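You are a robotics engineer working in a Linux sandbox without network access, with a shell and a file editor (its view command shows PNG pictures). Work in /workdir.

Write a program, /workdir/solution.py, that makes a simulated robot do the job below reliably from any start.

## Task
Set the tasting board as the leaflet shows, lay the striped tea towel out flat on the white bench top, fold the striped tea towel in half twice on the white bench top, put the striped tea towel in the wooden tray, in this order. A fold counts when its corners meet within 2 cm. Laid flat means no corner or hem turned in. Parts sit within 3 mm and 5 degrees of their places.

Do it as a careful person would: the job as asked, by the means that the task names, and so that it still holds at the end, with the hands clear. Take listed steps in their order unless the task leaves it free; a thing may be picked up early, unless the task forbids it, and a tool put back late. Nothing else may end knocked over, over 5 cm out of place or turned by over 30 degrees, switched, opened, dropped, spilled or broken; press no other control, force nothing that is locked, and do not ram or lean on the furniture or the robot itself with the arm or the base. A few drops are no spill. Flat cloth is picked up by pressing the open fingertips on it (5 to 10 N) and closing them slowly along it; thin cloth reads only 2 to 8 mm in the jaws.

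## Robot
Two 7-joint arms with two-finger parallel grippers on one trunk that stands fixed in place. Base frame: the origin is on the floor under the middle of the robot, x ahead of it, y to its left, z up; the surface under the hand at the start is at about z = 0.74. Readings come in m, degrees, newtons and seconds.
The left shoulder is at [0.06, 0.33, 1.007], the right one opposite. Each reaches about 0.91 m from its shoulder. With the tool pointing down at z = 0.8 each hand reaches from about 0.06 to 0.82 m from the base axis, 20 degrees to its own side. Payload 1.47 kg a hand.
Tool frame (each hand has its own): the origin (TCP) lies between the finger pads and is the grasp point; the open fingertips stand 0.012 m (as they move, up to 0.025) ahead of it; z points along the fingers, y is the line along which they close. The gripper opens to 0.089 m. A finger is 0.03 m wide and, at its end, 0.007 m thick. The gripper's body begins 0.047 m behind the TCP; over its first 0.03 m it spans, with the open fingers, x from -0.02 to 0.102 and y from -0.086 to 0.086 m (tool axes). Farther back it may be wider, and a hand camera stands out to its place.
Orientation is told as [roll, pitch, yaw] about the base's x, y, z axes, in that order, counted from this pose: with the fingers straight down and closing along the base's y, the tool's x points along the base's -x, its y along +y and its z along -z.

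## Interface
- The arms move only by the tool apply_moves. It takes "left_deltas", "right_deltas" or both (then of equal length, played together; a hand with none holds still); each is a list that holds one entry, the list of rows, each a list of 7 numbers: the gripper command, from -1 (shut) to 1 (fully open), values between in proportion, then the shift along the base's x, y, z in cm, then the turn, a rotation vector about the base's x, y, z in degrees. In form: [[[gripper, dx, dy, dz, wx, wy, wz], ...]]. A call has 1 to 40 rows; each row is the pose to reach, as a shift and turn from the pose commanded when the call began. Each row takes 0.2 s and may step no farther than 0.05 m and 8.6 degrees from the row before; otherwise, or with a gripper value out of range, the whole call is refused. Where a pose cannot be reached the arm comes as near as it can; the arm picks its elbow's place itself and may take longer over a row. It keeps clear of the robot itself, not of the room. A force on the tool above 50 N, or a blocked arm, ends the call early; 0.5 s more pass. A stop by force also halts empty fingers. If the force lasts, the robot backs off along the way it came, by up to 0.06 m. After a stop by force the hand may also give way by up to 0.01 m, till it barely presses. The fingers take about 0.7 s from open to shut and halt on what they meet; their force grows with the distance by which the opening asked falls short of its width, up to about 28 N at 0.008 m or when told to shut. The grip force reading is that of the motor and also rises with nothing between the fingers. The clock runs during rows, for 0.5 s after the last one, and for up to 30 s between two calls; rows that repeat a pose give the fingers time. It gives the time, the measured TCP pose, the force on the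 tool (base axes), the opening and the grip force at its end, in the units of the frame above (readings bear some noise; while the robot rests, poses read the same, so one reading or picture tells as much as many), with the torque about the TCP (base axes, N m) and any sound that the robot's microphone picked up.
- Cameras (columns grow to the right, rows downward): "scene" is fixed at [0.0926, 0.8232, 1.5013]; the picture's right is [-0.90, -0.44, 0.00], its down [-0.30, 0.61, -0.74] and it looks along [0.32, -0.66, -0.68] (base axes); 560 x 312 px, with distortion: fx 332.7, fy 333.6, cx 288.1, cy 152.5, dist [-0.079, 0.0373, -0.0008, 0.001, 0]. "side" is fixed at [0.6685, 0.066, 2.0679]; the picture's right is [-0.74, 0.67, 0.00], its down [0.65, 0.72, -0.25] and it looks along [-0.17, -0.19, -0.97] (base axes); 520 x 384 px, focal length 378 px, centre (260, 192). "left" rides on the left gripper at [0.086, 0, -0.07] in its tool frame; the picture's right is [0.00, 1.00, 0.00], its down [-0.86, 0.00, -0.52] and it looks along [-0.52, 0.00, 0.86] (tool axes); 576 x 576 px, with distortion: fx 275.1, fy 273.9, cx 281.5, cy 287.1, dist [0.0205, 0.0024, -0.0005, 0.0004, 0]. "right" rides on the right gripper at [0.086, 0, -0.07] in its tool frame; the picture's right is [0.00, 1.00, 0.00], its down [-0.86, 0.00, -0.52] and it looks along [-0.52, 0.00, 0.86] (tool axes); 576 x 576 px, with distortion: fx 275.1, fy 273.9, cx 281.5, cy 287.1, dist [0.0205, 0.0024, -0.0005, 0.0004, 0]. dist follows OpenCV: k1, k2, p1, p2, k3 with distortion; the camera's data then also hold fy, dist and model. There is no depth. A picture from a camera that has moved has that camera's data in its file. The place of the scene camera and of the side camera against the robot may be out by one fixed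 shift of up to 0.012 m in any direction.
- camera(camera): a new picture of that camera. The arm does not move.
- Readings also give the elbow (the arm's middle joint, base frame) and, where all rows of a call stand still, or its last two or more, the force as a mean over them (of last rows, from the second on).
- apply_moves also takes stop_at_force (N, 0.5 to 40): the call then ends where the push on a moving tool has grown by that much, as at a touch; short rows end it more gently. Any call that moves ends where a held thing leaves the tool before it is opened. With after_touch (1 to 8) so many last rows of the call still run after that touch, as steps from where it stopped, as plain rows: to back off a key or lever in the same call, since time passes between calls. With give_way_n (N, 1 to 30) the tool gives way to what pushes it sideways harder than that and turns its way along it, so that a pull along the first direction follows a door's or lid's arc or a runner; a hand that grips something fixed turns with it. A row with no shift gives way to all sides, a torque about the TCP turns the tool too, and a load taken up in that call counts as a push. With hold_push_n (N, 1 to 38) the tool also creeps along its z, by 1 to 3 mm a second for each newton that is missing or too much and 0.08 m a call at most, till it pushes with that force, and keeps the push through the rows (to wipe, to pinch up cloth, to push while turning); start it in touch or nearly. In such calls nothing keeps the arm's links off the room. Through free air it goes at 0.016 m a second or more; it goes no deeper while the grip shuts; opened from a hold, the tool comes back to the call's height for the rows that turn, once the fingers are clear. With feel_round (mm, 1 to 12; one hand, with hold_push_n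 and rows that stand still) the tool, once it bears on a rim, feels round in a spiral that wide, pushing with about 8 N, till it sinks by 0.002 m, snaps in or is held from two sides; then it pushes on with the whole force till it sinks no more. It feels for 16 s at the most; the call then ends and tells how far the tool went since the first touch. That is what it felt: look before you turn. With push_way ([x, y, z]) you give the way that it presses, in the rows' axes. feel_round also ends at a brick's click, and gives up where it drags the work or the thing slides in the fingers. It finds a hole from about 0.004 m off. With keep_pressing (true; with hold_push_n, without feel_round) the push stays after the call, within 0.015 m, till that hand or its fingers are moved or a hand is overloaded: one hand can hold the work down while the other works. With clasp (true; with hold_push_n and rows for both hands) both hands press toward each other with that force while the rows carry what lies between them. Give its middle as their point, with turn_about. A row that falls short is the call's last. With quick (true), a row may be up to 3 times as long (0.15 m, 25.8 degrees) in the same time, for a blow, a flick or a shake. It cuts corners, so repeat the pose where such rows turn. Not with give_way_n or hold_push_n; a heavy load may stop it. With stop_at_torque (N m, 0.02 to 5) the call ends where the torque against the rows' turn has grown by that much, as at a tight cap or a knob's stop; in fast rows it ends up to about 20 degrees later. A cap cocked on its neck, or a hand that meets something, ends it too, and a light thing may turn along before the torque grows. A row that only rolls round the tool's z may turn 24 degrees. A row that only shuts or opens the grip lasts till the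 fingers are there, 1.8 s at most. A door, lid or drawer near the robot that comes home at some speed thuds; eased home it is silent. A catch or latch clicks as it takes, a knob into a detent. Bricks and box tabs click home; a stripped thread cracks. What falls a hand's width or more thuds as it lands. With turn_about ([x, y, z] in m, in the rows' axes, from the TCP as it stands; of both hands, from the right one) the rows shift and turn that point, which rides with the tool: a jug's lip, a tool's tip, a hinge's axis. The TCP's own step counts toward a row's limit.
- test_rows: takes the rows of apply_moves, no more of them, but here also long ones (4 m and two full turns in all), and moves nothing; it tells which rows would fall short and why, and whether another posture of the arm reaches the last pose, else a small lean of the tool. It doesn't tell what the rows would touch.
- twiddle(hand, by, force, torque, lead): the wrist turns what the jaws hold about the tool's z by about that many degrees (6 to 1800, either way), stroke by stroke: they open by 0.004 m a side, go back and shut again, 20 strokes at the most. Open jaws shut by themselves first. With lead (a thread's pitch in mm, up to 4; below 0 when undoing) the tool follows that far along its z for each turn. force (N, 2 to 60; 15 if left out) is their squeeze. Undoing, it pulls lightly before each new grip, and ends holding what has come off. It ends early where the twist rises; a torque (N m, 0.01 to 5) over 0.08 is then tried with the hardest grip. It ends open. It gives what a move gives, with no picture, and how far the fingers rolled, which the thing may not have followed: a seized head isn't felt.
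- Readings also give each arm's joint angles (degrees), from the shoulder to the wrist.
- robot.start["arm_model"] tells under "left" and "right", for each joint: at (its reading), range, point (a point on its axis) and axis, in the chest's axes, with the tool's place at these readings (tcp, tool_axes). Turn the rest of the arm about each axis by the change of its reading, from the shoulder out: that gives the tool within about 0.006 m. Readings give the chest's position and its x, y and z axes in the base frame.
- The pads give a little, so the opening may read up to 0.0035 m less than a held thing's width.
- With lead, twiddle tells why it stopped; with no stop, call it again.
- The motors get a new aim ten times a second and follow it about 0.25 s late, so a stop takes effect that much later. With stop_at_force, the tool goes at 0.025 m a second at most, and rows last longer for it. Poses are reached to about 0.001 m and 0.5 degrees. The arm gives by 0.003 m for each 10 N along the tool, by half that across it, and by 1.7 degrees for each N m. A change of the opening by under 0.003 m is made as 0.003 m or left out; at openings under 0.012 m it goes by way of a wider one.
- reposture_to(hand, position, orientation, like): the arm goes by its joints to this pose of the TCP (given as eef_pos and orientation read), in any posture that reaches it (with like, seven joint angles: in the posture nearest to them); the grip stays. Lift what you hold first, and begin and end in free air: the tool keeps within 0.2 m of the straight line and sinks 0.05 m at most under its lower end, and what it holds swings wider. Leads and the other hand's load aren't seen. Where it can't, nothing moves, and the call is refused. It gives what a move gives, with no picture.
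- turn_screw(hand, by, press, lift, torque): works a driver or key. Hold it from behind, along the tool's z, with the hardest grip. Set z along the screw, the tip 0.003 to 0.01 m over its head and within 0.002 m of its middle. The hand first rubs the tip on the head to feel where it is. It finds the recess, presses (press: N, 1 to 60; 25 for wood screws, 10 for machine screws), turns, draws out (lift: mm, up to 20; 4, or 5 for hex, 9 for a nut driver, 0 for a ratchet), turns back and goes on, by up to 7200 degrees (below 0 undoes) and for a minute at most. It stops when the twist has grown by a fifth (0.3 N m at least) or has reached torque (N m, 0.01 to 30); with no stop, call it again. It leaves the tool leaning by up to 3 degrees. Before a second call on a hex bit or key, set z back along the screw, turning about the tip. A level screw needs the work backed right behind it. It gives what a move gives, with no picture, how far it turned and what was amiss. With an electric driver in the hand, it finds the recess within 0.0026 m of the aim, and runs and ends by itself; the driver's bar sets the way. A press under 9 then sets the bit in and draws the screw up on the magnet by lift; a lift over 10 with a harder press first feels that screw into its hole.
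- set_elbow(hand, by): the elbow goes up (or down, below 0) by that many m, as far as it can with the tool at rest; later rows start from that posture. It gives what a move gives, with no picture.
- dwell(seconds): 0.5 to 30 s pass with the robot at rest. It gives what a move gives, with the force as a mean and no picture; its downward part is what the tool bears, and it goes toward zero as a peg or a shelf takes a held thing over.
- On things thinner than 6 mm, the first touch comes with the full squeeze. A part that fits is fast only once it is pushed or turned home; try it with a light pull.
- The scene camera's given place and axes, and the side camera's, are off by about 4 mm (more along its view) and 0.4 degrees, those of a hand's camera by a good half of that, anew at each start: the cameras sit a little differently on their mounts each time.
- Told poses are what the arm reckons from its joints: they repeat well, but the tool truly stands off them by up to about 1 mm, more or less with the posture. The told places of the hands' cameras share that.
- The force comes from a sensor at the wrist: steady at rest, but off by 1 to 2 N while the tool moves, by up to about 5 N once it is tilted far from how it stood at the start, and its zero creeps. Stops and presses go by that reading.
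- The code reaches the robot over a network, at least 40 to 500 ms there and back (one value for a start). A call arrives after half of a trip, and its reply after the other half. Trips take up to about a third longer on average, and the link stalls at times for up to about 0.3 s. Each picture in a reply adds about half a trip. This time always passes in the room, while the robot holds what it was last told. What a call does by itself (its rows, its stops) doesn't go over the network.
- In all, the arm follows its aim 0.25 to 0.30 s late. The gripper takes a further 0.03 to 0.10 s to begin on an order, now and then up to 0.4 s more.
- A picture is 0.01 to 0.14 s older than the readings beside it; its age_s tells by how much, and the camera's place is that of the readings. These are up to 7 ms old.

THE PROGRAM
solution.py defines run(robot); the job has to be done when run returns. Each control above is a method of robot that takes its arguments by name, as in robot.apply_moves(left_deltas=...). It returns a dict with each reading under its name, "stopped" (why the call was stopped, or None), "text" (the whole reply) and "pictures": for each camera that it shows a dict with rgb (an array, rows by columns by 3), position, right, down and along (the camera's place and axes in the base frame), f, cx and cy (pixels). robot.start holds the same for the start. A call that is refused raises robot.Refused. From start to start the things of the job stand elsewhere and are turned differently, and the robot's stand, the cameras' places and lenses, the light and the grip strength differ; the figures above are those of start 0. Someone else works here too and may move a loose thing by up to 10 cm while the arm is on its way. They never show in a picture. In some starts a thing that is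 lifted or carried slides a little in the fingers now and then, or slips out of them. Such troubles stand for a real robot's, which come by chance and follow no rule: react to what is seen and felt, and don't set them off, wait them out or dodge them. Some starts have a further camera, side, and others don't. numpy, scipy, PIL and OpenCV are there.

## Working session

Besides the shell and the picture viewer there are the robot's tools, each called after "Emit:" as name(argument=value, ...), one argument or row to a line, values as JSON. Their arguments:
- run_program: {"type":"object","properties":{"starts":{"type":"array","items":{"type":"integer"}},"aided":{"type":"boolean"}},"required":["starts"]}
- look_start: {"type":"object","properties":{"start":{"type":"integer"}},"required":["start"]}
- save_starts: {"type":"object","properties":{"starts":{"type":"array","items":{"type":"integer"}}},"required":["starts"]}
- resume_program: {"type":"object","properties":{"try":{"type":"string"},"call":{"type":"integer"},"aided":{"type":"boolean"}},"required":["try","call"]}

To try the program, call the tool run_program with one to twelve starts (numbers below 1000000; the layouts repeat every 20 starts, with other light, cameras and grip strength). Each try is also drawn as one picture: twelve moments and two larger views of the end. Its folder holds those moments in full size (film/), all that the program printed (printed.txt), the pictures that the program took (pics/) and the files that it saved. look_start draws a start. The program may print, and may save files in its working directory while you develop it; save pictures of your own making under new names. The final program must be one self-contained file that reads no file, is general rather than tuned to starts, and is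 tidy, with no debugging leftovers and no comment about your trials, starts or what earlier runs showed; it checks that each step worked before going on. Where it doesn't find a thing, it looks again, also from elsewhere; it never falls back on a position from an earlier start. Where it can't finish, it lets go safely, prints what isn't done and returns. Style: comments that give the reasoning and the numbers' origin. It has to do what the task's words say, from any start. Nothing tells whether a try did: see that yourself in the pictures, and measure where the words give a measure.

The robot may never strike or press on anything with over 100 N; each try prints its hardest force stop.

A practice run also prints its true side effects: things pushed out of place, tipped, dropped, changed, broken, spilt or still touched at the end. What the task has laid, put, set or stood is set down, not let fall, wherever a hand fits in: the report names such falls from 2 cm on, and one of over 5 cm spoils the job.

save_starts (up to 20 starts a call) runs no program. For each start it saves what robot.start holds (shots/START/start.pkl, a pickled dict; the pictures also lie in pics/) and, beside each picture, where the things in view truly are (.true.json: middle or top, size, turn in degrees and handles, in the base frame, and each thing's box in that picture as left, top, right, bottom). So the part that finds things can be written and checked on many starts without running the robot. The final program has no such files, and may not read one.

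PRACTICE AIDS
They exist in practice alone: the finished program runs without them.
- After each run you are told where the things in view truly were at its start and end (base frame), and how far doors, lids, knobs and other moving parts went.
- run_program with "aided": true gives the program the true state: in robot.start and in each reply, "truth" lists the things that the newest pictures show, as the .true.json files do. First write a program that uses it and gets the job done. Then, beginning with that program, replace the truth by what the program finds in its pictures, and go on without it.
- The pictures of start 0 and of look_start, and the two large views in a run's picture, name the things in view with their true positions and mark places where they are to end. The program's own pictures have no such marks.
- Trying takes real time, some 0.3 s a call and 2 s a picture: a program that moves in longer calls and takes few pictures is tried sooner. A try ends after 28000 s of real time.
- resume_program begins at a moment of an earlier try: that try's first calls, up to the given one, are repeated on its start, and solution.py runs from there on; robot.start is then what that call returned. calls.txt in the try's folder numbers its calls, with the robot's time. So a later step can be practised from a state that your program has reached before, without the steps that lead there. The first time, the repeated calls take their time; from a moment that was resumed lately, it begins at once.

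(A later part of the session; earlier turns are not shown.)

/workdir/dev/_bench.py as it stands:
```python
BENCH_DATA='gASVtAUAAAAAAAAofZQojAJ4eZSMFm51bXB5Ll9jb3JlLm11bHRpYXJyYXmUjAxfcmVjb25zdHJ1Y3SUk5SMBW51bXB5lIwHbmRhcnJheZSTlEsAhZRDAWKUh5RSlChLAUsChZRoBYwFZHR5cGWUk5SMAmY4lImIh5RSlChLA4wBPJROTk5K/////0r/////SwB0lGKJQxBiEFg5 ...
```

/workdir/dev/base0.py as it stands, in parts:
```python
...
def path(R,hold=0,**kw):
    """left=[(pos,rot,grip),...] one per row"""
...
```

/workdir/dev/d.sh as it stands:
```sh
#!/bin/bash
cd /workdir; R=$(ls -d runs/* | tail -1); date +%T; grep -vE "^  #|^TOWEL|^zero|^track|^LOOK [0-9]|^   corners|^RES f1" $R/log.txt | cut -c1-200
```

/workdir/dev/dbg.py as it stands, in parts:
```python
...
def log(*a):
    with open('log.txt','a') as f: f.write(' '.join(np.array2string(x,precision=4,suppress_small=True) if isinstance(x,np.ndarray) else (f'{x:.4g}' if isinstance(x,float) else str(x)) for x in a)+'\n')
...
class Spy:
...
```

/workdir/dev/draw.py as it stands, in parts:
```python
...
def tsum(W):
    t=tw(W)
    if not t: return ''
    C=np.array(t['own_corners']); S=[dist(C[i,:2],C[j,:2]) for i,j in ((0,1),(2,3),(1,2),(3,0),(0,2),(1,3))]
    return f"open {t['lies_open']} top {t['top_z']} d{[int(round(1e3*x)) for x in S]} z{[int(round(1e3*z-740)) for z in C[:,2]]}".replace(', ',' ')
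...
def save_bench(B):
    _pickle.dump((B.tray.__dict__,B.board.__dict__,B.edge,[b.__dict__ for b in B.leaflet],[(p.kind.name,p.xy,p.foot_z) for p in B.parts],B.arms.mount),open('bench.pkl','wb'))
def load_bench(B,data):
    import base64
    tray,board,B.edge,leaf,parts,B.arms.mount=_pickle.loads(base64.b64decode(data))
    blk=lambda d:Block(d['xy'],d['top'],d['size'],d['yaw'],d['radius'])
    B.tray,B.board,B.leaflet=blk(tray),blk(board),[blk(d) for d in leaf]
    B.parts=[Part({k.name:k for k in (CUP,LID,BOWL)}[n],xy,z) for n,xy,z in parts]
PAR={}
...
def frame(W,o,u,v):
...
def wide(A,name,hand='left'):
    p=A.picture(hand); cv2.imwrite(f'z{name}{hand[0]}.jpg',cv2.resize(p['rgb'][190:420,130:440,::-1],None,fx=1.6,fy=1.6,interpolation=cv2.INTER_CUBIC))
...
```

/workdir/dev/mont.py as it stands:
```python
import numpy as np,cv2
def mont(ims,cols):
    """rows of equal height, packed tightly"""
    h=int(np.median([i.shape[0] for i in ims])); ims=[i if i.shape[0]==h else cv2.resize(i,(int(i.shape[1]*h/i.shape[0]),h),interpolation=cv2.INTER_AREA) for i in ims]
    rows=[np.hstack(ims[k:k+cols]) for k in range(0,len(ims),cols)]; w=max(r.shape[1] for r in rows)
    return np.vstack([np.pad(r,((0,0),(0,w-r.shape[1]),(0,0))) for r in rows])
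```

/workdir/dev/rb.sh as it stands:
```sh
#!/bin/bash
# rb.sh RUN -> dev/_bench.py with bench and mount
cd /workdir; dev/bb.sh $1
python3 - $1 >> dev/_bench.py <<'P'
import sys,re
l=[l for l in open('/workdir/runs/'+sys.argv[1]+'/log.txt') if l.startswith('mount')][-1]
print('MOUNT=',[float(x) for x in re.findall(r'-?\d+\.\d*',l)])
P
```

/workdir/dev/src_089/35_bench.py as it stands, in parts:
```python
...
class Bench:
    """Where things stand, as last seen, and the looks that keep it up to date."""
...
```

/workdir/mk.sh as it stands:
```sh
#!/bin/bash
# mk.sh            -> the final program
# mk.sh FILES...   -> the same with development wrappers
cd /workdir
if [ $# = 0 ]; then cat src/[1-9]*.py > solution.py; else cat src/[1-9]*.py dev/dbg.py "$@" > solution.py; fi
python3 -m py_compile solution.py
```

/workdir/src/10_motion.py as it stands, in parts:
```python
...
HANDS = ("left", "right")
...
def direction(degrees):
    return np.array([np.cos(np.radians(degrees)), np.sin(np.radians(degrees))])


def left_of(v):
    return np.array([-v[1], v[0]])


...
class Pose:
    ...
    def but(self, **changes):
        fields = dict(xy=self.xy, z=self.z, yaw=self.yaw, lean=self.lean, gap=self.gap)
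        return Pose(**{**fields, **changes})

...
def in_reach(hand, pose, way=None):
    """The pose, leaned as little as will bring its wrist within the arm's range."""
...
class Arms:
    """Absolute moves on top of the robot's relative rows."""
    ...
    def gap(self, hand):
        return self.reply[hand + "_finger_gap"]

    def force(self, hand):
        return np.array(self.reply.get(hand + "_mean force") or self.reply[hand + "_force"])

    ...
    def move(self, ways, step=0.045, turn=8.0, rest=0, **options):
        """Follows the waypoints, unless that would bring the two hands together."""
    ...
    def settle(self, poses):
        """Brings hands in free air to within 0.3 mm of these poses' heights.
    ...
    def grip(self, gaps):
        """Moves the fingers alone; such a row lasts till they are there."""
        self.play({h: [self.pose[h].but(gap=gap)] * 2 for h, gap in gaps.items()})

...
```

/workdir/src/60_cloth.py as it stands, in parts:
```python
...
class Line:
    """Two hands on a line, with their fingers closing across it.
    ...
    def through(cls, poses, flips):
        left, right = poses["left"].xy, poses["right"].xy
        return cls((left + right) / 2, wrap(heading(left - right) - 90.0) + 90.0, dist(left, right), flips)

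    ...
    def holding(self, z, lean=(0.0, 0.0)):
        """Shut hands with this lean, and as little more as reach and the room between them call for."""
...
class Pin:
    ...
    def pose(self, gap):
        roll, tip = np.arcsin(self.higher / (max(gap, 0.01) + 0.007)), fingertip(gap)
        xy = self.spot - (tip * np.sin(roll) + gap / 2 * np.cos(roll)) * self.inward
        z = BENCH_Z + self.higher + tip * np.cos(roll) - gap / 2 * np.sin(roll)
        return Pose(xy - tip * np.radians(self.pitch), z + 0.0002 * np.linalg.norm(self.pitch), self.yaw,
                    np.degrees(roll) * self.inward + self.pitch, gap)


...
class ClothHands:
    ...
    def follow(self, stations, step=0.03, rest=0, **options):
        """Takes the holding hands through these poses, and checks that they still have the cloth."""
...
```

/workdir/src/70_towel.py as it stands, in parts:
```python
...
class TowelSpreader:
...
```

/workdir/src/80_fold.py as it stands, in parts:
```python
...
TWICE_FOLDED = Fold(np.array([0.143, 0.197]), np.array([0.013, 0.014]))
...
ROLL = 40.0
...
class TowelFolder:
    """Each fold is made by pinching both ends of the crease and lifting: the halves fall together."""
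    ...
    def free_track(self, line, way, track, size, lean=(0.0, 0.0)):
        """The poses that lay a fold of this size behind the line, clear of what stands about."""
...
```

```bash
cd /workdir; grep -vE "^  #|^TOWEL|^   corners" runs/090_start18/log.txt | cut -c1-200; tail -12 runs/090_start18/log.txt | cut -c1-260
```

```text
LOOK 1 call 2 open 0.99 top 0.762 d[274 293 387 393 494 470] z[5 22 1 2] area 0.1116 
faults [5. 4. 1. 2. 4. 3. 7.]
LOOK above 17.7
LOOK above 4.2
LOOK above 2.2
LOOK above 2.8
WIPE True [ 0.2823 -0.2423] [0.6336 0.7737] 0.08038
LOOK 2 call 18 open 0.99 top 0.755 d[283 292 393 393 494 481] z[5 15 1 2] area 0.112 
faults [1. 3. 2. 2. 4. 3. 7.]
LOOK above 4.1
LOOK above 3.6
LOOK above 2.2
LOOK above 2.8
mount [-0.0006 -0.0005  0.0002 -0.0023  0.0017  0.0025]
   corner errors (-1, -3) (1, -2) (-1, -3) (2, -1)
LOOK 3 call 45 open 1.0 top 0.754 d[287 295 393 395 492 488] z[5 14 1 2] area 0.114 
LOOK squared open 1.0 top 0.754 d[287 295 393 395 492 488] z[5 14 1 2] call 45
   wr l 0.5 0.024
   wr r 0 0.194
   wr l 3.7 0.108
   wr r 4 0.267
   wr l 7.1 -0.002
   wr r 6.7 0.247
   wr l 7 -0.023
   wr r 6.3 0.202
pinched 0.0023 0.0023
LOOK off (-3,-148,1) (-1,145,1) (0,149,2) (4,-145,9)
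LOOK 4 call 67 open 0.52 top 0.756 d[293 294 4 7 297 290] z[1 1 2 9] area 0.05712 
RES f1 pairs 11 4 all 297 fit [196. 292.] box [200. 298.]
SAY The towel measures 200 by 298 mm f1.
   wr l 0.2 0.049
   wr r -0.3 0.102
   wr l 11.8 -0.28
   wr r 12.9 0.218
   wr l 14.6 -0.044
   wr r 14.6 0.158
   wr l 15 -0.053
   wr r 15 0.161
LOOK two 0.0079 0.0072
LOOK shut (-131,8,1) (124,-3,1) (128,-4,3) (-121,0,8)
LOOK off (20,-2,1) (24,-3,3) (11,-17,5) (-54,22,1)
LOOK 5 call 100 open 0.27 top 0.775 d[4 76 18 78 17 82] z[1 3 5 1] area 0.02717 
RES after the second fold pairs 78 19 all 82 fit [142. 188.] box [158. 199.]
SAY The towel measures 158 by 199 mm after the second fold.
LOOK 6 call 110 open 0.27 top 0.775 d[3 76 18 79 17 83] z[1 3 4 1] area 0.0267 
RES beside the tray pairs 79 18 all 83 fit [141. 192.] box [145. 201.]
SAY The towel measures 145 by 201 mm beside the tray.
held 0.002
LOOK shut (22,-1,1) (24,-1,3) (13,-16,5) (-59,18,2)
LOOK intray (5,3,8) (6,4,10) (-9,-11,14) (-2,4,6)
RES in the tray pairs 7 21 all 21 fit [142. 197.] box [148. 204.]
SAY The towel measures 148 by 204 mm in the tray.
LOOK REDO from tray 124
LOOK 7 call 126 open 0.27 top 0.775 d[1 16 21 7 19 8] z[8 10 14 6] area 0.02894 
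Traceback (most recent call last):
  File "solution.py", line 2185, in run
    v=W.look(); W.smooth(v,1); W.short_hems(v); W.take_first(v); log('LOOK trail',W.trail(*W.grips))
                                                ~~~~~~~~~~~~^^^
  File "solution.py", line 1668, in take_first
    self.take_from_tray(view)
    ~~~~~~~~~~~~~~~~~~~^^^^^^
  File "solution.py", line 1676, in take_from_tray
    self.hands.pinch({"right": Pose(spot, TOUCH_Z + 0.02, 180.0, gap=PINCH_GAP)})
    ~~~~~~~~~~~~~~~~^^^^^^^^^^^^^^^^^^^^^^^^^^^^^^^^^^^^^^^^^^^^^^^^^^^^^^^^^^^^^
  File "solution.py", line 2152, in new
    r=old(self,*a,**k); fn(self,r,*a,**k); return r
  File "solution.py", line 1359, in pinch
    raise Failed("the cloth could not be pinched")
<run_path>.Failed: the cloth could not be pinched

  File "solution.py", line 1668, in take_first
    self.take_from_tray(view)
    ~~~~~~~~~~~~~~~~~~~^^^^^^
  File "solution.py", line 1676, in take_from_tray
    self.hands.pinch({"right": Pose(spot, TOUCH_Z + 0.02, 180.0, gap=PINCH_GAP)})
    ~~~~~~~~~~~~~~~~^^^^^^^^^^^^^^^^^^^^^^^^^^^^^^^^^^^^^^^^^^^^^^^^^^^^^^^^^^^^^
  File "solution.py", line 2152, in new
    r=old(self,*a,**k); fn(self,r,*a,**k); return r
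  File "solution.py", line 1359, in pinch
    raise Failed("the cloth could not be pinched")
<run_path>.Failed: the cloth could not be pinched
```

```bash
cd /workdir; grep -E "^  #(8[0-9]|9[0-9]|12[4-9]|13[0-9]) " runs/090_start18/log.txt | cut -c1-330; ls runs/090_start18 runs/090_start18/pics | head -80 | tr '\n' ' '; cat dev/vw.py
```

```text
  #80 612.4s/338 apply  l n2 [0.5201, -0.0511, 0.7705] [-1.1, 0.1, -121.4] F[0.52, -0.75, 3.66] g0.0079/7.2 J[30, 39, 11, 94, -9, 47, 104] r n2 [0.4402, -0.1837, 0.7672] [0.9, -0.6, 58.6] F[0.44, 1.22, 5.28] g0.0072/3.5 J[0, 11, 19, 141, -6, 27, 146] 
  #81 614.9s/349 apply  l n9 [0.5211, -0.0521, 0.9337] [-0.2, -0.2, -121.9] F[0.5, 0.5, 0.0] g0.0043/27.6 J[29, 27, 12, 86, -6, 67, 101] r n9 [0.4394, -0.1842, 0.9327] [0.1, 0.4, 58.2] F[1.1, 0.9, -0.6] g0.0043/27.7 J[0, -10, 20, 133, 3, 56, 139] 
  #82 618.0s/365 apply  l n10 [0.7034, -0.1444, 0.9045] [39.7, 0.0, -120.2] F[0.0, 0.2, 0.3] g0.004/27.7 J[34, 48, 2, 73, -16, 19, 109] r n10 [0.6255, -0.279, 0.9046] [-39.7, 0.4, 59.5] F[1.5, 0.5, -0.7] g0.004/27.9 J[58, 15, -51, 126, -48, 18, 174] 
  #83 619.3s/370 apply  l n3 [0.7034, -0.1441, 0.9047] [39.7, 0.0, -120.2] F[0.07, 0.42, 0.25] g0.004/27.7 J[34, 48, 2, 73, -16, 19, 109] r n3 [0.6255, -0.2784, 0.9042] [-40.0, 0.2, 59.5] F[1.78, 0.08, -0.42] g0.004/28.6 J[58, 15, -51, 127, -48, 18, 175] 
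  #84 620.7s/375 apply  l n3 [0.7032, -0.1433, 0.9066] [39.7, 0.0, -120.2] F[-0.11, 0.22, 0.15] g0.004/27.7 J[34, 47, 2, 73, -16, 19, 109] r n3 [0.6256, -0.2782, 0.9061] [-40.0, 0.2, 59.5] F[1.77, 0.54, -0.74] g0.004/27.5 J[58, 15, -51, 127, -48, 18, 174] 
  #85 622.1s/379 apply  l n3 [0.7032, -0.1434, 0.9066] [39.7, 0.0, -120.2] F[-0.21, -0.07, 0.13] g0.004/28.4 J[34, 47, 2, 73, -16, 19, 109] r n3 [0.6257, -0.2785, 0.9068] [-40.0, 0.2, 59.5] F[1.81, 0.75, -0.88] g0.004/27.8 J[58, 14, -51, 127, -48, 18, 174] 
  #86 626.9s/397 apply  l n20 [0.4786, -0.0135, 0.7719] [39.9, 0.0, -120.2] F[-0.1, -0.3, 0.5] g0.004/28.4 J[74, 34, -37, 139, -16, -28, 126] r n20 [0.4, -0.1485, 0.7726] [-40.0, 0.2, 59.5] F[2.4, 0.4, -0.1] g0.004/27.6 J[126, 43, -71, 156, 5, 7, 175] 
  #87 628.3s/404 apply  l n2 [0.4787, -0.0135, 0.772] [39.9, 0.0, -120.2] F[0.39, 0.58, 0.53] g0.02/0.1 J[74, 34, -36, 139, -16, -28, 126] r n2 [0.4001, -0.1484, 0.7727] [-40.0, 0.2, 59.6] F[1.98, -0.39, -0.23] g0.02/0.1 J[126, 43, -71, 156, 5, 7, 175] 
  #88 630.6s/410 apply  l n7 [0.4522, 0.0017, 0.8421] [39.8, -0.1, -120.2] F[0.7, 0.7, 0.4] g0.02/0.1 J[90, 17, -50, 148, -11, -19, 117] r n7 [0.3741, -0.1334, 0.8423] [-40.0, 0.1, 59.6] F[1.5, -0.2, -0.3] g0.02/0.1 J[150, 51, -89, 156, 26, 26, 156] 
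  #89 631.9s/411 apply  r n2 [0.3738, -0.134, 0.8699] [-40.0, 0.2, 59.6] F[1.7, -0.2, -0.3] g0.02/0.0 J[154, 53, -96, 156, 25, 31, 154] 
  #90 637.4s/417 apply  r n24 [0.3863, -0.4191, 1.0799] [0.1, 0.5, 179.7] F[1.01, 0.36, -0.38] g0.0887/0.1 J[131, 31, -155, 124, 12, 84, -28] 
  #91 camera right
  #92 639.0s/419 apply  l n2 [0.4524, 0.0017, 0.8697] [39.8, -0.1, -120.2] F[0.5, 0.7, 0.3] g0.02/0.1 J[101, 12, -60, 149, -6, -14, 111] 
  #93 641.1s/421 apply  l n4 [0.4634, 0.0698, 0.9504] [39.9, -0.3, -120.1] F[0.6, 0.6, 0.2] g0.02/0.1 J[174, 16, -133, 149, 50, 4, 54] 
  #94 644.5s/423 apply  l n13 [0.3294, 0.5508, 1.0197] [0.0, 0.0, -160.0] F[0.5, 0.6, 0.3] g0.0887/0.0 J[109, 28, -154, 132, 12, 74, -31] 
  #95 648.4s/427 repos {'hand': 'left', 'position': [0.3294, 0.5508, 1.0197], 'orientation': [0.0, 0.0, -160.0], 'like': [-40, -15, 0, 125, 0, 72, 0]} l n0 [0.3292, 0.5506, 1.0201] [0.1, 0.0, -160.0] F[0.4, 0.9, 0.4] g0.0887/0.0 J[-27, -25, -10, 132, -4, 73, -15] 
  #96 649.8s/428 apply  r n3 [0.3905, -0.4894, 1.0799] [0.0, 0.5, 179.7] F[0.8, 0.3, -0.1] g0.0887/0.1 J[123, 24, -155, 120, 10, 82, -35] 
  #97 651.4s/429 apply  r n4 [0.3583, -0.6011, 1.0195] [0.1, 0.7, 159.8] F[1.3, 0.1, 0.3] g0.0887/0.1 J[104, 17, -150, 123, 9, 71, -30] 
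  #98 655.2s/432 repos {'hand': 'right', 'position': [0.3583, -0.6011, 1.0195], 'orientation': [0.1, 0.7, 159.8], 'like': [-40, -15, 0, 125, 0, 72, 0]} r n0 [0.3583, -0.6013, 1.0198] [0.1, 1.0, 159.9] F[1.2, 0.1, -0.8] g0.0887/0.0 J[-26, -15, -14, 124, -3, 70, -18] 
  #99 659.0s/434 apply  r n15 [0.4581, -0.1223, 1.14] [-0.2, -0.3, -180.0] F[1.04, 0.4, -0.25] g0.0887/0.2 J[-1, -4, 26, 92, 2, 91, 25] 
  #124 camera right
  #125 715.8s/536 apply  r n11 [0.4552, -0.1229, 1.1398] [0.1, -0.1, -179.6] F[0.78, 0.74, -0.17] g0.0887/0.0 J[-22, -6, 46, 93, 4, 91, 23] 
  #126 camera right
  #127 719.7s/540 apply  r n11 [0.3832, -0.4748, 0.8997] [-0.1, -0.2, -179.7] F[0.6, 0.5, -0.5] g0.0484/0.1 J[-37, -17, 13, 146, 5, 51, -28] 
  #128 722.1s/541 apply  r n8 [0.3802, -0.4139, 0.7981] [0.1, -0.1, -179.6] F[0.5, 0.6, -0.2] g0.0484/0.0 J[-33, -7, 19, 156, 4, 29, -18] 
  #129 725.5s/547 apply {'hold_push_n': 7} r n12 [0.38, -0.4138, 0.775] [0.1, -0.1, -179.6] F[0.8, 0.7, -0.6] g0.0/20.6 J[-34, -2, 19, 157, 1, 24, -16] 
  #130 726.7s/550 apply  r n2 [0.3832, -0.4139, 0.7985] [0.1, -0.1, 179.9] F[0.9, 0.2, -0.3] g0.0/21.2 J[-33, -6, 19, 156, 4, 30, -17] 
  #131 728.3s/551 apply  r n2 [0.3833, -0.414, 0.7985] [0.1, -0.2, 179.9] F[0.88, 0.12, -0.45] g0.056/0.0 J[-33, -6, 19, 156, 4, 30, -17] 
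  #132 737.2s/573 apply {'hold_push_n': 7} r n12 [0.3844, -0.4144, 0.7726] [0.2, 0.0, 179.8] F[1.1, 0.2, 5.3] g0.0/3.5 J[-33, 0, 19, 156, 0, 24, -14] 
  #133 738.4s/577 apply  r n2 [0.3818, -0.4136, 0.7951] [0.1, -0.2, 179.9] F[0.4, 0.3, -0.5] g0.0/3.5 J[-32, -6, 19, 156, 3, 29, -17] 
  #134 740.2s/578 apply  r n2 [0.382, -0.4136, 0.795] [0.1, -0.2, -179.8] F[0.52, 0.37, -0.42] g0.0644/0.0 J[-32, -6, 19, 156, 3, 29, -17] 
  #135 754.0s/619 apply {'hold_push_n': 7} r n12 [0.3834, -0.4134, 0.7727] [0.0, 0.1, 180.0] F[0.5, 0.4, 7.4] g0.0/1.2 J[-33, -1, 18, 157, 0, 23, -15] 
  #136 755.1s/623 apply  r n2 [0.3809, -0.413, 0.7955] [-0.1, -0.2, 180.0] F[0.6, 0.5, -0.4] g0.0/0.1 J[-32, -6, 18, 156, 4, 29, -17] 
  #137 756.9s/625 apply  r n2 [0.3812, -0.413, 0.7955] [-0.1, -0.2, -180.0] F[0.51, 0.63, -0.5] g0.0716/0.0 J[-32, -6, 18, 156, 4, 29, -17] 
runs/090_start18: bench.pkl c002_right.pkl c004_right.pkl c006_right.pkl c008_right.pkl c010_right.pkl c018_right.pkl c020_right.pkl c022_right.pkl c027_right.pkl c029_right.pkl c031_right.pkl c033_right.pkl c035_right.pkl c045_right.pkl c065_right.pkl c067_right.pkl c071_left.pkl c072_right.pkl c091_right.pkl c100_right.pkl c110_right.pkl c124_right.pkl c126_right.pkl calls.txt film film.png log.txt o01.jpg o02.jpg o03.jpg o04.jpg o05.jpg o06.jpg o07.jpg pics printed.txt solution.py  runs/090_start18/pics: 220_right.json 220_right.png 222_right.json 222_right.png 224_right.json 224_right.png 226_right.json 226_right.png 228_right.json 228_right.png 237_right.json 237_right.png 239_right.json 239_right.png 241_right.json 241_right.png 247_right.json 247_right.png 249_right.json 249_right.png 251_right.json 251_right.png 253_right.json 253_right.png 255_right.json 255_right.png 266_right.json 266_right.png 288_right.json 288_right.png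 290_right.json 290_right.png 294_left.json 294_left.png 295_right.json 295_right.png 316_right.json 316_right.png 325_right.json #!/usr/bin/env python3
"""vw.py RUN cols scale names... -> v/a.jpg"""
import cv2,sys,glob,os,re
sys.path.insert(0,'/workdir/dev')
from mont import mont
runs=[]
for a in sys.argv[1].split(','):
    runs+=sorted(glob.glob('/workdir/runs/'+a+('' if '_start' in a else '_*')),key=lambda r:int(re.findall(r'start(\d+)',r)[0]))
cols=int(sys.argv[2]); sc=float(sys.argv[3])
ims=[]
for run in runs:
  for n in sys.argv[4:]:
    for f in sorted(glob.glob(run+'/'+n+'.png')+glob.glob(run+'/'+n+'.jpg')):
        im=cv2.resize(cv2.imread(f),None,fx=sc,fy=sc,interpolation=cv2.INTER_AREA if sc<1 else cv2.INTER_CUBIC)
        cv2.putText(im,re.findall(r'start(\d+)',run)[0]+' '+os.path.basename(f)[:-4],(3,14),0,0.5,(0,0,255),1); ims.append(im)
cv2.imwrite(os.environ.get('O','/workdir/v/a.jpg'),mont(ims,cols),[1,88])
```

```bash
cd /workdir; python3 - <<'P'
import cv2,sys
sys.path.insert(0,'dev')
from mont import mont
R='runs/090_start18/'
ims=[]
for n in ('o04','o05','o06','o07'):
    im=cv2.imread(R+n+'.jpg'); h,w=im.shape[:2]; im=im[h//2-190:h//2+190,w//2-190:w//2+190]; ims.append(cv2.resize(im,None,fx=1.1,fy=1.1))
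for n in ('294_left','295_right'):
    ims.append(cv2.resize(cv2.imread(R+'pics/'+n+'.png'),(418,418)))
cv2.imwrite('v/a.jpg',mont(ims,3))
P
```

```text
(no output)
```

View /workdir/v/a.jpg

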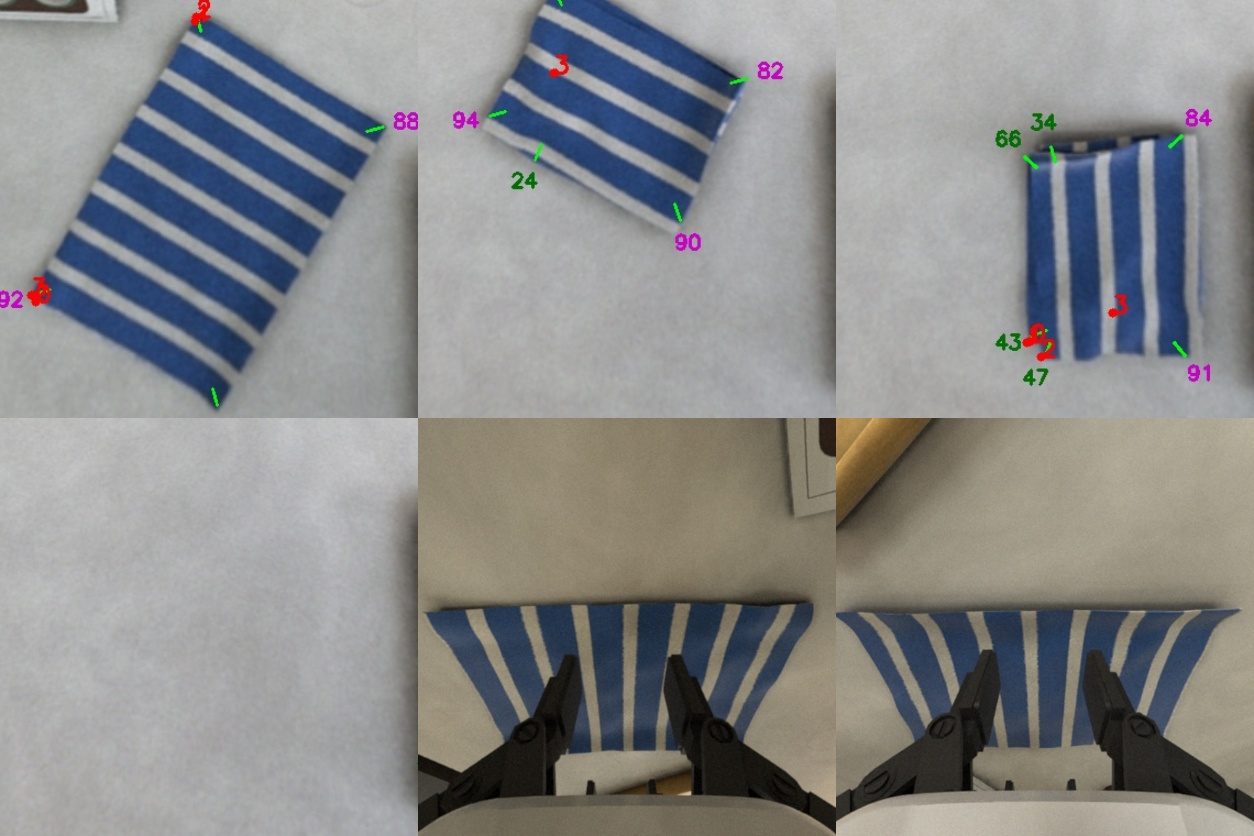

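```bash
cd /workdir; python3 dev/vw.py 086_start12,086_start13,086_start15,086_start19,086_start16,086_start1,086_start14,086_start17,086_start18 3 0.9 z33l; for s in 12 13 15 19 16 1 14 17 18; do echo $s $(grep -B1 "^RES f[12]" runs/086_start$s/log.txt | grep -oE "top [0-9.]+|z\[.*\]"); done
```

```text
12 top 0.754 z[1 1 6 1] top 0.758 z[4 3 1 5]
13 top 0.755 z[3 2 3 9] top 0.76 z[7 1 2 8]
15 top 0.754 z[2 1 2 1] top 0.766 z[3 1 3 1]
19 top 0.756 z[2 3 1 1] top 0.761 z[2 8 3 2]
16 top 0.752 z[2 5 1 1] top 0.757 z[3 7 1 1]
1 top 0.755 z[1 1 1 2] top 0.761 z[5 3 2 5]
14 top 0.752 z[2 3 1 1] top 0.757 z[1 4 1 1]
17 top 0.752 z[1 2 1 1] top 0.764 z[2 14 4 13]
18 top 0.754 z[1 1 1 9] top 0.77 z[1 3 18 1]
```

View /workdir/v/a.jpg

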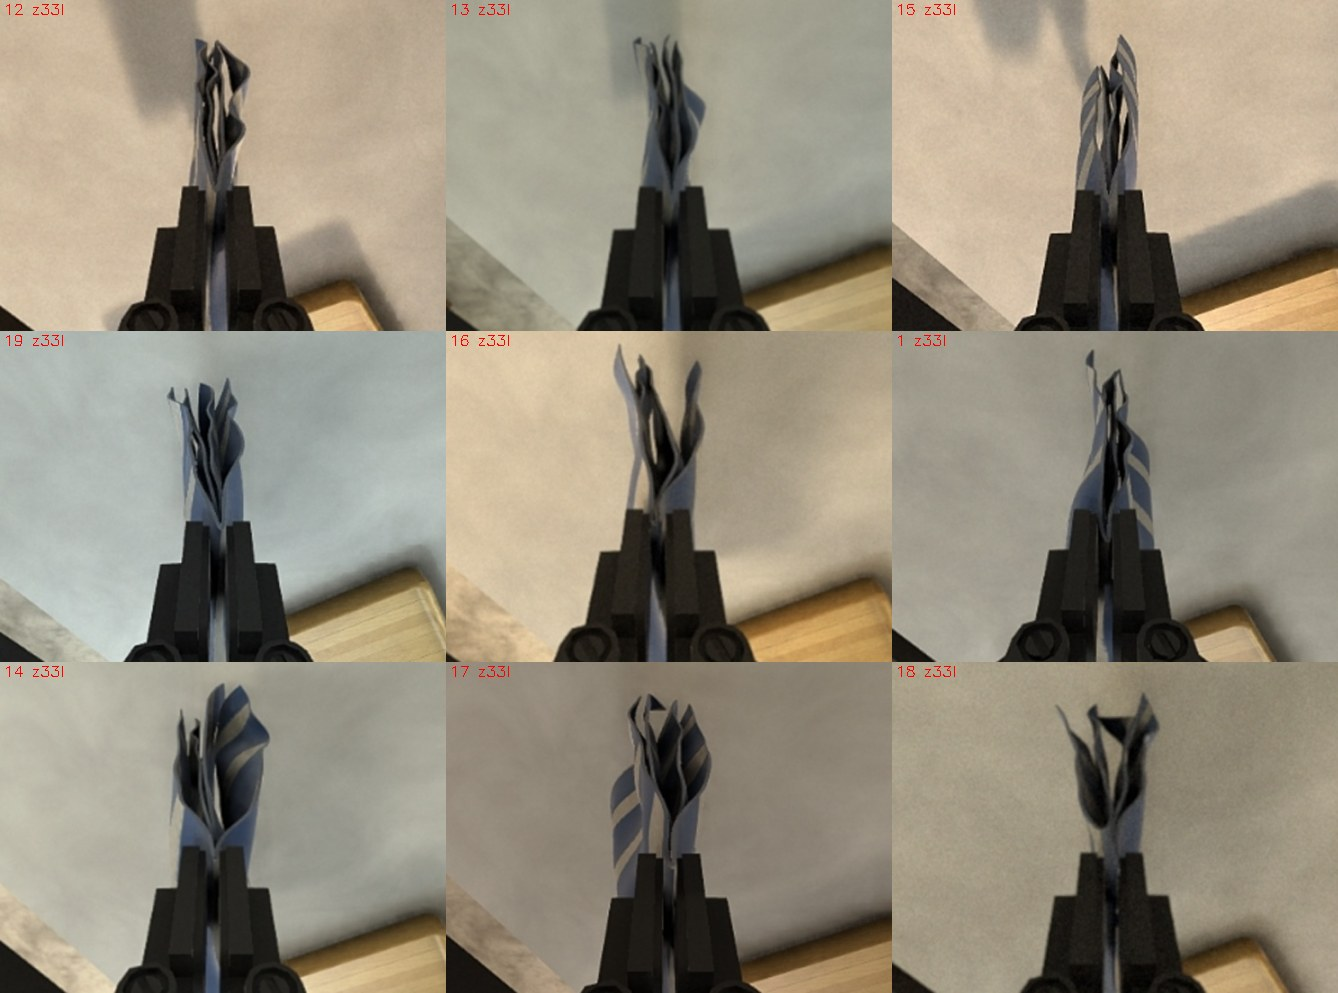

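```bash
cd /workdir; sed -n '252,262p' runs/090_start18/calls.txt | cut -c1-170; cat dev/e.sh
cat > dev/r25.py <<'E'
def run(robot):
    S=Spy(robot); A=Arms(S); B=Bench(A); load_bench(B,BENCH_DATA); save_bench(B); A.mount['right']=np.array(MOUNT)
    PAR.update(EXP)
    try:
        W=TowelSpreader(B); F=TowelFolder(W); H=W.hands
        for h in HANDS: A.pose[h]=A.pose[h].but(gap=0.0,lean=(0,0))
        line=Line.through(A.pose,{"left": 180.0, "right": 0.0}); log(vars(line),EXP)
        wide(A,'33')
        way, origin = direction(150.0), W.origin
        end = origin + (max(0.127, 0.44 - origin[0]), 0.226)
        track=PAR['track']
        st=F.free_track(line.but(middle=end, heading=60.0), way, [t[:2] for t in track], TWICE_FOLDED.size, -ROLL * way)
        along=direction(60.0)
        for s,t in zip(st,track):
            tilt=t[2]
            for h,side in (('left',1),('right',-1)):
                p=s[h]; half=line.span/2
                s[h]=p.but(z=p.z+side*half*np.sin(np.radians(tilt)),xy=p.xy-side*half*(1-np.cos(np.radians(tilt)))*along,lean=p.lean+PAR.get('pitch',1)*tilt*along)
        rel=frame(F,None,-way,left_of(way))
        H.follow(st[:1],step=0.025); A.settle(st[0]); rel('hanging')
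        for i,s in enumerate(st[1:]):
            H.follow([s],step=0.017); rel(f'st{i+1}')
            if i in PAR.get('pics',()): wide(A,f'4{i}')
        A.grip({h: 0.02 for h in HANDS})
        ahead = {h: p.but(xy=p.xy + 0.03 * way, gap=0.02) for h, p in st[-1].items()}
        A.move({h: [in_reach(h, p.but(z=p.z + up)) for up in (0.02, 0.07)] for h, p in ahead.items()}, step=0.015)
        rel('off'); log('RES',tsum(W))
    except Exception as e:
        import traceback; log(traceback.format_exc())
E
cat > dev/e.sh <<'E'
#!/bin/bash
cd /workdir; echo "EXP=dict($1)" > dev/_exp.py; ./mk.sh dev/draw.py dev/w.py dev/_bench.py dev/_exp.py $2
E
dev/rb.sh 090_start18; dev/e.sh 'track=((0.26,0.16,16),(0.245,0.142,16),(0.17,0.11,16),(0.13,0.088,12),(0.048,0.03,0),(0.013,0.006,0),(0,0.006,0)),pics=(1,2)' dev/r25.py
```

```text
252 596.5 s apply_moves
253 598.1 s apply_moves
254 599.7 s apply_moves
255 602.6 s apply_moves
256 611.2 s apply_moves
257 612.4 s apply_moves
258 614.9 s apply_moves
259 618.0 s apply_moves
260 619.3 s apply_moves
261 620.7 s apply_moves
262 622.1 s apply_moves
#!/bin/bash
# e.sh 'params' [file]
cd /workdir; echo "EXP=dict($1)" > dev/_p.py; ./mk.sh dev/draw.py dev/_bench.py dev/_p.py ${2:-dev/r16.py}
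```

Emit:
resume_program(
  try="090_start18",
  call=258,
  aided=true,
)

```text
start 18: the program ran to its end; ended at 636 s after 14 calls; force stops 0; side effects: none; picture: runs/091_start18/film.png
truly, at the start (base frame, m): tasting board middle [0.503, 0.227, 0.749], turned -136.0 degrees; brewing cup middle [0.421, 0.39, 0.768], turned -24.0 degrees; china lid middle [0.303, 0.38, 0.754], turned -175.0 degrees; tasting bowl middle [0.287, 0.04, 0.759], turned -82.0 degrees; tasting bowl middle [0.589, 0.411, 0.759], turned 178.0 degrees; tasting bowl middle [0.253, 0.223, 0.759], turned -89.0 degrees; striped tea towel middle [0.394, -0.056, 0.755], its own corners [[0.299, -0.063, 0.741], [0.381, -0.094, 0.741], [0.497, 0.015, 0.741], [0.384, 0.078, 0.741]], 28% lying open; white bench top top [0.546, -0.06, 0.74], turned -90.0 degrees; towel tray top [0.386, -0.42, 0.745], turned -90.0 degrees; wooden tray middle [0.386, -0.42, 0.752], turned -90.0 degrees; leaflet middle [0.754, 0.171, 0.873], turned -92.0 degrees
truly, at the end (base frame, m): tasting board middle [0.503, 0.226, 0.749], turned -136.0 degrees; brewing cup middle [0.553, 0.226, 0.779], turned -23.0 degrees; china lid middle [0.553, 0.225, 0.814], turned -176.0 degrees; tasting bowl middle [0.452, 0.226, 0.771], turned -60.0 degrees; tasting bowl middle [0.5, 0.176, 0.771], turned 112.0 degrees; tasting bowl middle [0.505, 0.276, 0.771], turned -180.0 degrees; striped tea towel middle [0.508, -0.112, 0.747], its own corners [[0.615, -0.071, 0.741], [0.618, -0.073, 0.743], [0.615, -0.057, 0.745], [0.559, -0.072, 0.741]], 27% lying open; white bench top top [0.546, -0.06, 0.74], turned -90.0 degrees; towel tray top [0.384, -0.427, 0.745], turned -88.0 degrees; wooden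 tray middle [0.384, -0.427, 0.752], turned -88.0 degrees; leaflet middle [0.754, 0.171, 0.873], turned -92.0 degrees
```

```bash
cd /workdir; dev/d.sh; python3 dev/vw.py 091 3 0.9 z33l z41l z42l
```

```text
23:47:38
{'middle': array([ 0.48025, -0.11825]), 'heading': np.float64(58.139095722514696), 'span': 0.15553398342484515, 'flips': {'left': 180.0, 'right': 0.0}} {'track': ((0.26, 0.16, 16), (0.245, 0.142, 16),
LOOK hanging (-5,-6,67) (-3,-3,68) (31,-13,82) (-23,22,71)
LOOK st1 (-6,-6,49) (-3,-4,50) (31,-14,64) (-22,23,52)
LOOK st2 (5,-7,15) (6,-4,16) (28,-13,37) (-38,25,20)
LOOK st3 (12,-5,1) (16,-5,1) (10,-14,11) (-38,25,1)
LOOK st4 (13,-2,1) (19,-1,3) (9,-12,6) (-41,15,1)
LOOK st5 (13,-4,1) (17,-3,2) (6,-15,4) (-37,22,1)
LOOK st6 (13,-4,1) (17,-4,3) (5,-17,4) (-35,25,1)
LOOK off (13,-4,1) (16,-4,3) (6,-16,5) (-35,25,1)
RES open 0.27 top 0.776 d[4 58 16 56 14 59] z[1 3 5 1]
```

View /workdir/v/a.jpg

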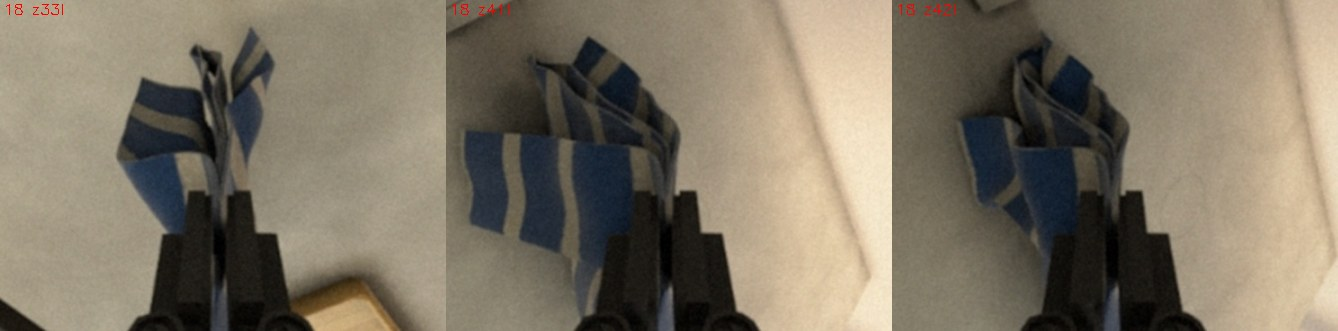

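```bash
cd /workdir; cat > dev/r26.py <<'E'
def run(robot):
    S=Spy(robot); A=Arms(S); B=Bench(A); load_bench(B,BENCH_DATA); save_bench(B); A.mount['right']=np.array(MOUNT)
    PAR.update(EXP)
    try:
        W=TowelSpreader(B); F=TowelFolder(W); H=W.hands
        for h in HANDS: A.pose[h]=A.pose[h].but(gap=0.0,lean=(0,0))
        line=Line.through(A.pose,{"left": 180.0, "right": 0.0})
        along=direction(line.heading); way=left_of(along); rel=frame(F,None,-way,left_of(way)); rel('start')
        for i,(ds,pl,pr,tw) in enumerate(PAR['cases']):
            s=line.but(span=line.span+ds).holding(0.935)
            for h,side,pi in (('left',1,pl),('right',-1,pr)):
                # pitch about the fingertips
                p=s[h]; s[h]=p.but(lean=p.lean+side*pi*along,xy=p.xy-side*0.02*np.radians(pi)*along,yaw=p.yaw+(tw if h=='left' else 0))
            A.move(s,step=0.004,turn=4,rest=3); rel(str((ds,pl,pr,tw)).replace(' ','')); log('   ',*[A.force(h)@np.append(along,0) for h in HANDS],*[A.gap(h) for h in HANDS]); wide(A,f'5{i}')
    except Exception as e:
        import traceback; log(traceback.format_exc())
E
dev/e.sh 'cases=((0,8,0,0),(0,16,0,0),(0,-8,0,0),(0,0,0,-20),(0,0,0,20),(0.003,0,0,0),(0.006,0,0,0),(0.006,8,8,0),(0.009,0,0,0))' dev/r26.py
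```

```text
(no output)
```

Emit:
resume_program(
  try="090_start18",
  call=258,
  aided=true,
)

```text
start 18: the program ran to its end; ended at 618 s after 2 calls; force stops 0; side effects: tasting towel is still touched; picture: runs/092_start18/film.png
truly, at the start (base frame, m): tasting board middle [0.503, 0.227, 0.749], turned -136.0 degrees; brewing cup middle [0.421, 0.39, 0.768], turned -24.0 degrees; china lid middle [0.303, 0.38, 0.754], turned -175.0 degrees; tasting bowl middle [0.287, 0.04, 0.759], turned -82.0 degrees; tasting bowl middle [0.589, 0.411, 0.759], turned 178.0 degrees; tasting bowl middle [0.253, 0.223, 0.759], turned -89.0 degrees; striped tea towel middle [0.394, -0.056, 0.755], its own corners [[0.299, -0.063, 0.741], [0.381, -0.094, 0.741], [0.497, 0.015, 0.741], [0.384, 0.078, 0.741]], 28% lying open; white bench top top [0.546, -0.06, 0.74], turned -90.0 degrees; towel tray top [0.386, -0.42, 0.745], turned -90.0 degrees; wooden tray middle [0.386, -0.42, 0.752], turned -90.0 degrees; leaflet middle [0.754, 0.171, 0.873], turned -92.0 degrees
truly, at the end (base frame, m): tasting board middle [0.503, 0.226, 0.749], turned -136.0 degrees; brewing cup middle [0.553, 0.226, 0.779], turned -23.0 degrees; china lid middle [0.553, 0.225, 0.814], turned -176.0 degrees; tasting bowl middle [0.452, 0.226, 0.771], turned -60.0 degrees; tasting bowl middle [0.5, 0.176, 0.771], turned 112.0 degrees; tasting bowl middle [0.505, 0.276, 0.771], turned -180.0 degrees; striped tea towel middle [0.485, -0.112, 0.85], its own corners [[0.523, -0.031, 0.777], [0.524, -0.033, 0.778], [0.55, -0.035, 0.787], [0.495, -0.023, 0.8]], 8% lying open; towel tray top [0.384, -0.427, 0.745], turned -88.0 degrees; wooden tray middle [0.384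, -0.427, 0.752], turned -88.0 degrees; leaflet middle [0.754, 0.171, 0.873], turned -92.0 degrees
```

```bash
cd /workdir; dev/d.sh; python3 dev/vw.py 092 3 0.8 'z5*'
```

```text
23:50:11
LOOK start (-1,1,35) (0,1,36) (30,-12,45) (-29,10,65)
LOOK (0,8,0,0) (0,0,36) (2,2,38) (26,-10,48) (-28,8,60)
    0.2695 1.449 0.0043 0.0043
Traceback (most recent call last):
  File "solution.py", line 2191, in run
    A.move(s,step=0.004,turn=4,rest=3); rel(str((ds,pl,pr,tw)).replace(' ','')); log('   ',*[A.force(h)@np.append(along,0) for h in HANDS],*[A.gap(h) for h in HANDS]); wide(A,f'5{i}')
    ~~~~~~^^^^^^^^^^^^^^^^^^^^^^^^^^^^
  File "solution.py", line 253, in move
    raise Failed("the hands would meet")
<run_path>.Failed: the hands would meet
```

View /workdir/v/a.jpg

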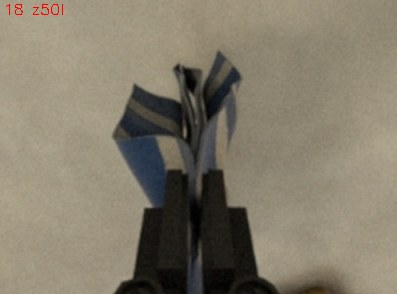

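```bash
cd /workdir; dev/e.sh 'cases=((0,-10,0,0),(0,-20,0,0),(0,0,0,-20),(0,0,0,20),(0.003,0,0,0),(0.006,0,0,0),(0.009,0,0,0),(-0.006,0,0,0))' dev/r26.py
```

```text
(no output)
```

Emit:
resume_program(
  try="090_start18",
  call=258,
  aided=true,
)

```text
start 18: the program ran to its end; ended at 637 s after 16 calls; force stops 0; side effects: tasting towel is still touched; picture: runs/093_start18/film.png
truly, at the start (base frame, m): tasting board middle [0.503, 0.227, 0.749], turned -136.0 degrees; brewing cup middle [0.421, 0.39, 0.768], turned -24.0 degrees; china lid middle [0.303, 0.38, 0.754], turned -175.0 degrees; tasting bowl middle [0.287, 0.04, 0.759], turned -82.0 degrees; tasting bowl middle [0.589, 0.411, 0.759], turned 178.0 degrees; tasting bowl middle [0.253, 0.223, 0.759], turned -89.0 degrees; striped tea towel middle [0.394, -0.056, 0.755], its own corners [[0.299, -0.063, 0.741], [0.381, -0.094, 0.741], [0.497, 0.015, 0.741], [0.384, 0.078, 0.741]], 28% lying open; white bench top top [0.546, -0.06, 0.74], turned -90.0 degrees; towel tray top [0.386, -0.42, 0.745], turned -90.0 degrees; wooden tray middle [0.386, -0.42, 0.752], turned -90.0 degrees; leaflet middle [0.754, 0.171, 0.873], turned -92.0 degrees
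truly, at the end (base frame, m): tasting board middle [0.503, 0.226, 0.749], turned -136.0 degrees; brewing cup middle [0.553, 0.226, 0.779], turned -23.0 degrees; china lid middle [0.553, 0.225, 0.814], turned -176.0 degrees; tasting bowl middle [0.452, 0.226, 0.771], turned -60.0 degrees; tasting bowl middle [0.5, 0.176, 0.771], turned 112.0 degrees; tasting bowl middle [0.505, 0.276, 0.771], turned -180.0 degrees; striped tea towel middle [0.484, -0.113, 0.849], its own corners [[0.517, -0.032, 0.776], [0.518, -0.033, 0.777], [0.546, -0.034, 0.784], [0.486, -0.03, 0.803]], 8% lying open; white bench top top [0.546, -0.06, 0.74], turned -90.0 degrees; towel tray top [0.384, -0.427, 0.745], turned -88.0 degrees; wooden tray middle [0.384, -0.427, 0.752], turned -88.0 degrees; leaflet middle [0.754, 0.171, 0.873], turned -92.0 degrees
```

```bash
cd /workdir; dev/d.sh; python3 dev/vw.py 093 4 0.7 'z5*'
```

```text
23:53:15
LOOK start (-1,1,35) (0,1,36) (30,-12,45) (-29,10,65)
LOOK (0,-10,0,0) (-2,1,38) (2,5,38) (28,-18,47) (-29,12,68)
    -0.5922 2.33 0.0043 0.0043
LOOK (0,-20,0,0) (-1,1,42) (6,7,42) (24,-22,51) (-29,15,71)
    -1.377 2.826 0.0043 0.0043
LOOK (0,0,0,-20) (2,3,34) (2,2,36) (26,-7,47) (-30,1,60)
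    -0.5566 2.537 0.0043 0.0043
LOOK (0,0,0,20) (0,-1,35) (1,-2,37) (27,-15,45) (-28,18,66)
    -0.628 2.517 0.004 0.0043
LOOK (0.003,0,0,0) (1,0,34) (2,1,36) (27,-10,45) (-31,9,62)
    -1.72 3.438 0.004 0.0043
LOOK (0.006,0,0,0) (1,1,34) (2,0,36) (27,-11,45) (-31,9,63)
    -2.99 4.975 0.004 0.0043
LOOK (0.009,0,0,0) (1,0,34) (3,1,36) (28,-10,45) (-31,9,63)
    -4.551 6.428 0.004 0.0043
LOOK (-0.006,0,0,0) (0,1,36) (1,0,37) (26,-14,44) (-27,14,63)
    1.1 0.9169 0.004 0.0043
```

View /workdir/v/a.jpg

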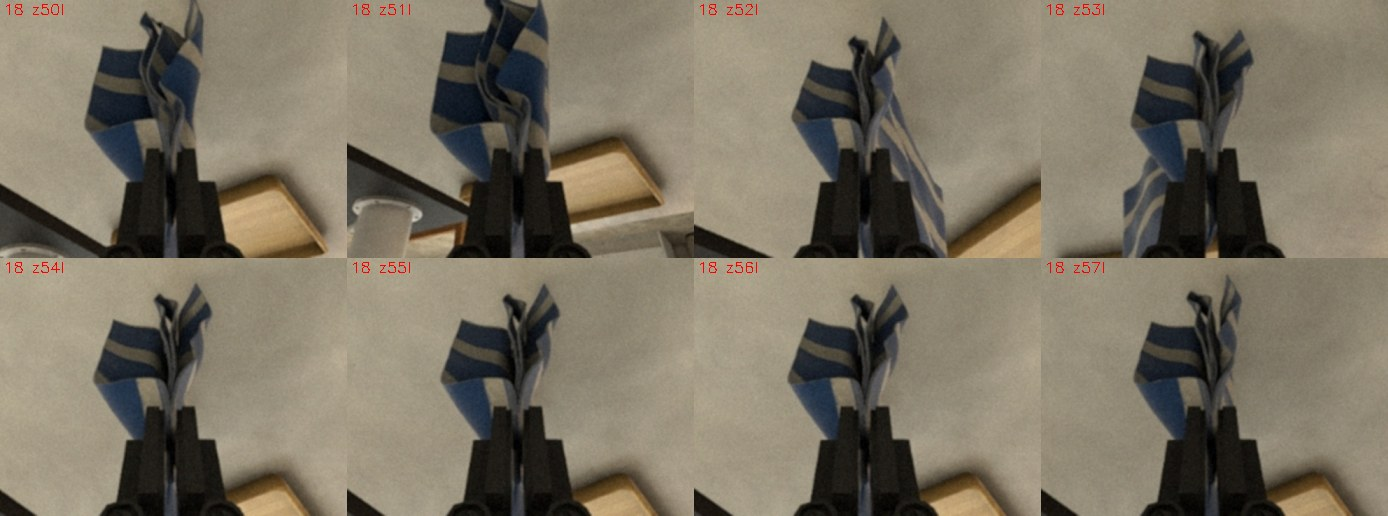

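```bash
cd /workdir; python3 - <<'P'
s=open('dev/r25.py').read()
s=s.replace("        wide(A,'33')\n","").replace("-ROLL * way)","-PAR.get('roll',ROLL) * way)")
s=s.replace("""        for i,s in enumerate(st[1:]):
            H.follow([s],step=0.017); rel(f'st{i+1}')
            if i in PAR.get('pics',()): wide(A,f'4{i}')
""","""        if PAR.get('pics'):
          for i,s in enumerate(st[1:]):
            H.follow([s],step=PAR.get('step',0.017)); rel(f'st{i+1}')
            if i in PAR.get('pics',()): wide(A,f'4{i}')
        else: H.follow(st[1:],step=PAR.get('step',0.017),rest=1)
""")
open('dev/r25.py','w').write(s)
P
dev/e.sh 'track=((0.26,0.135,0),(0.2,0.112,0),(0.16,0.097,0),(0.12,0.081,0),(0.06,0.058,0),(0.013,0.006,0),(0,0.006,0)),pics=(0,1,2,3)' dev/r25.py
```

```text
(no output)
```

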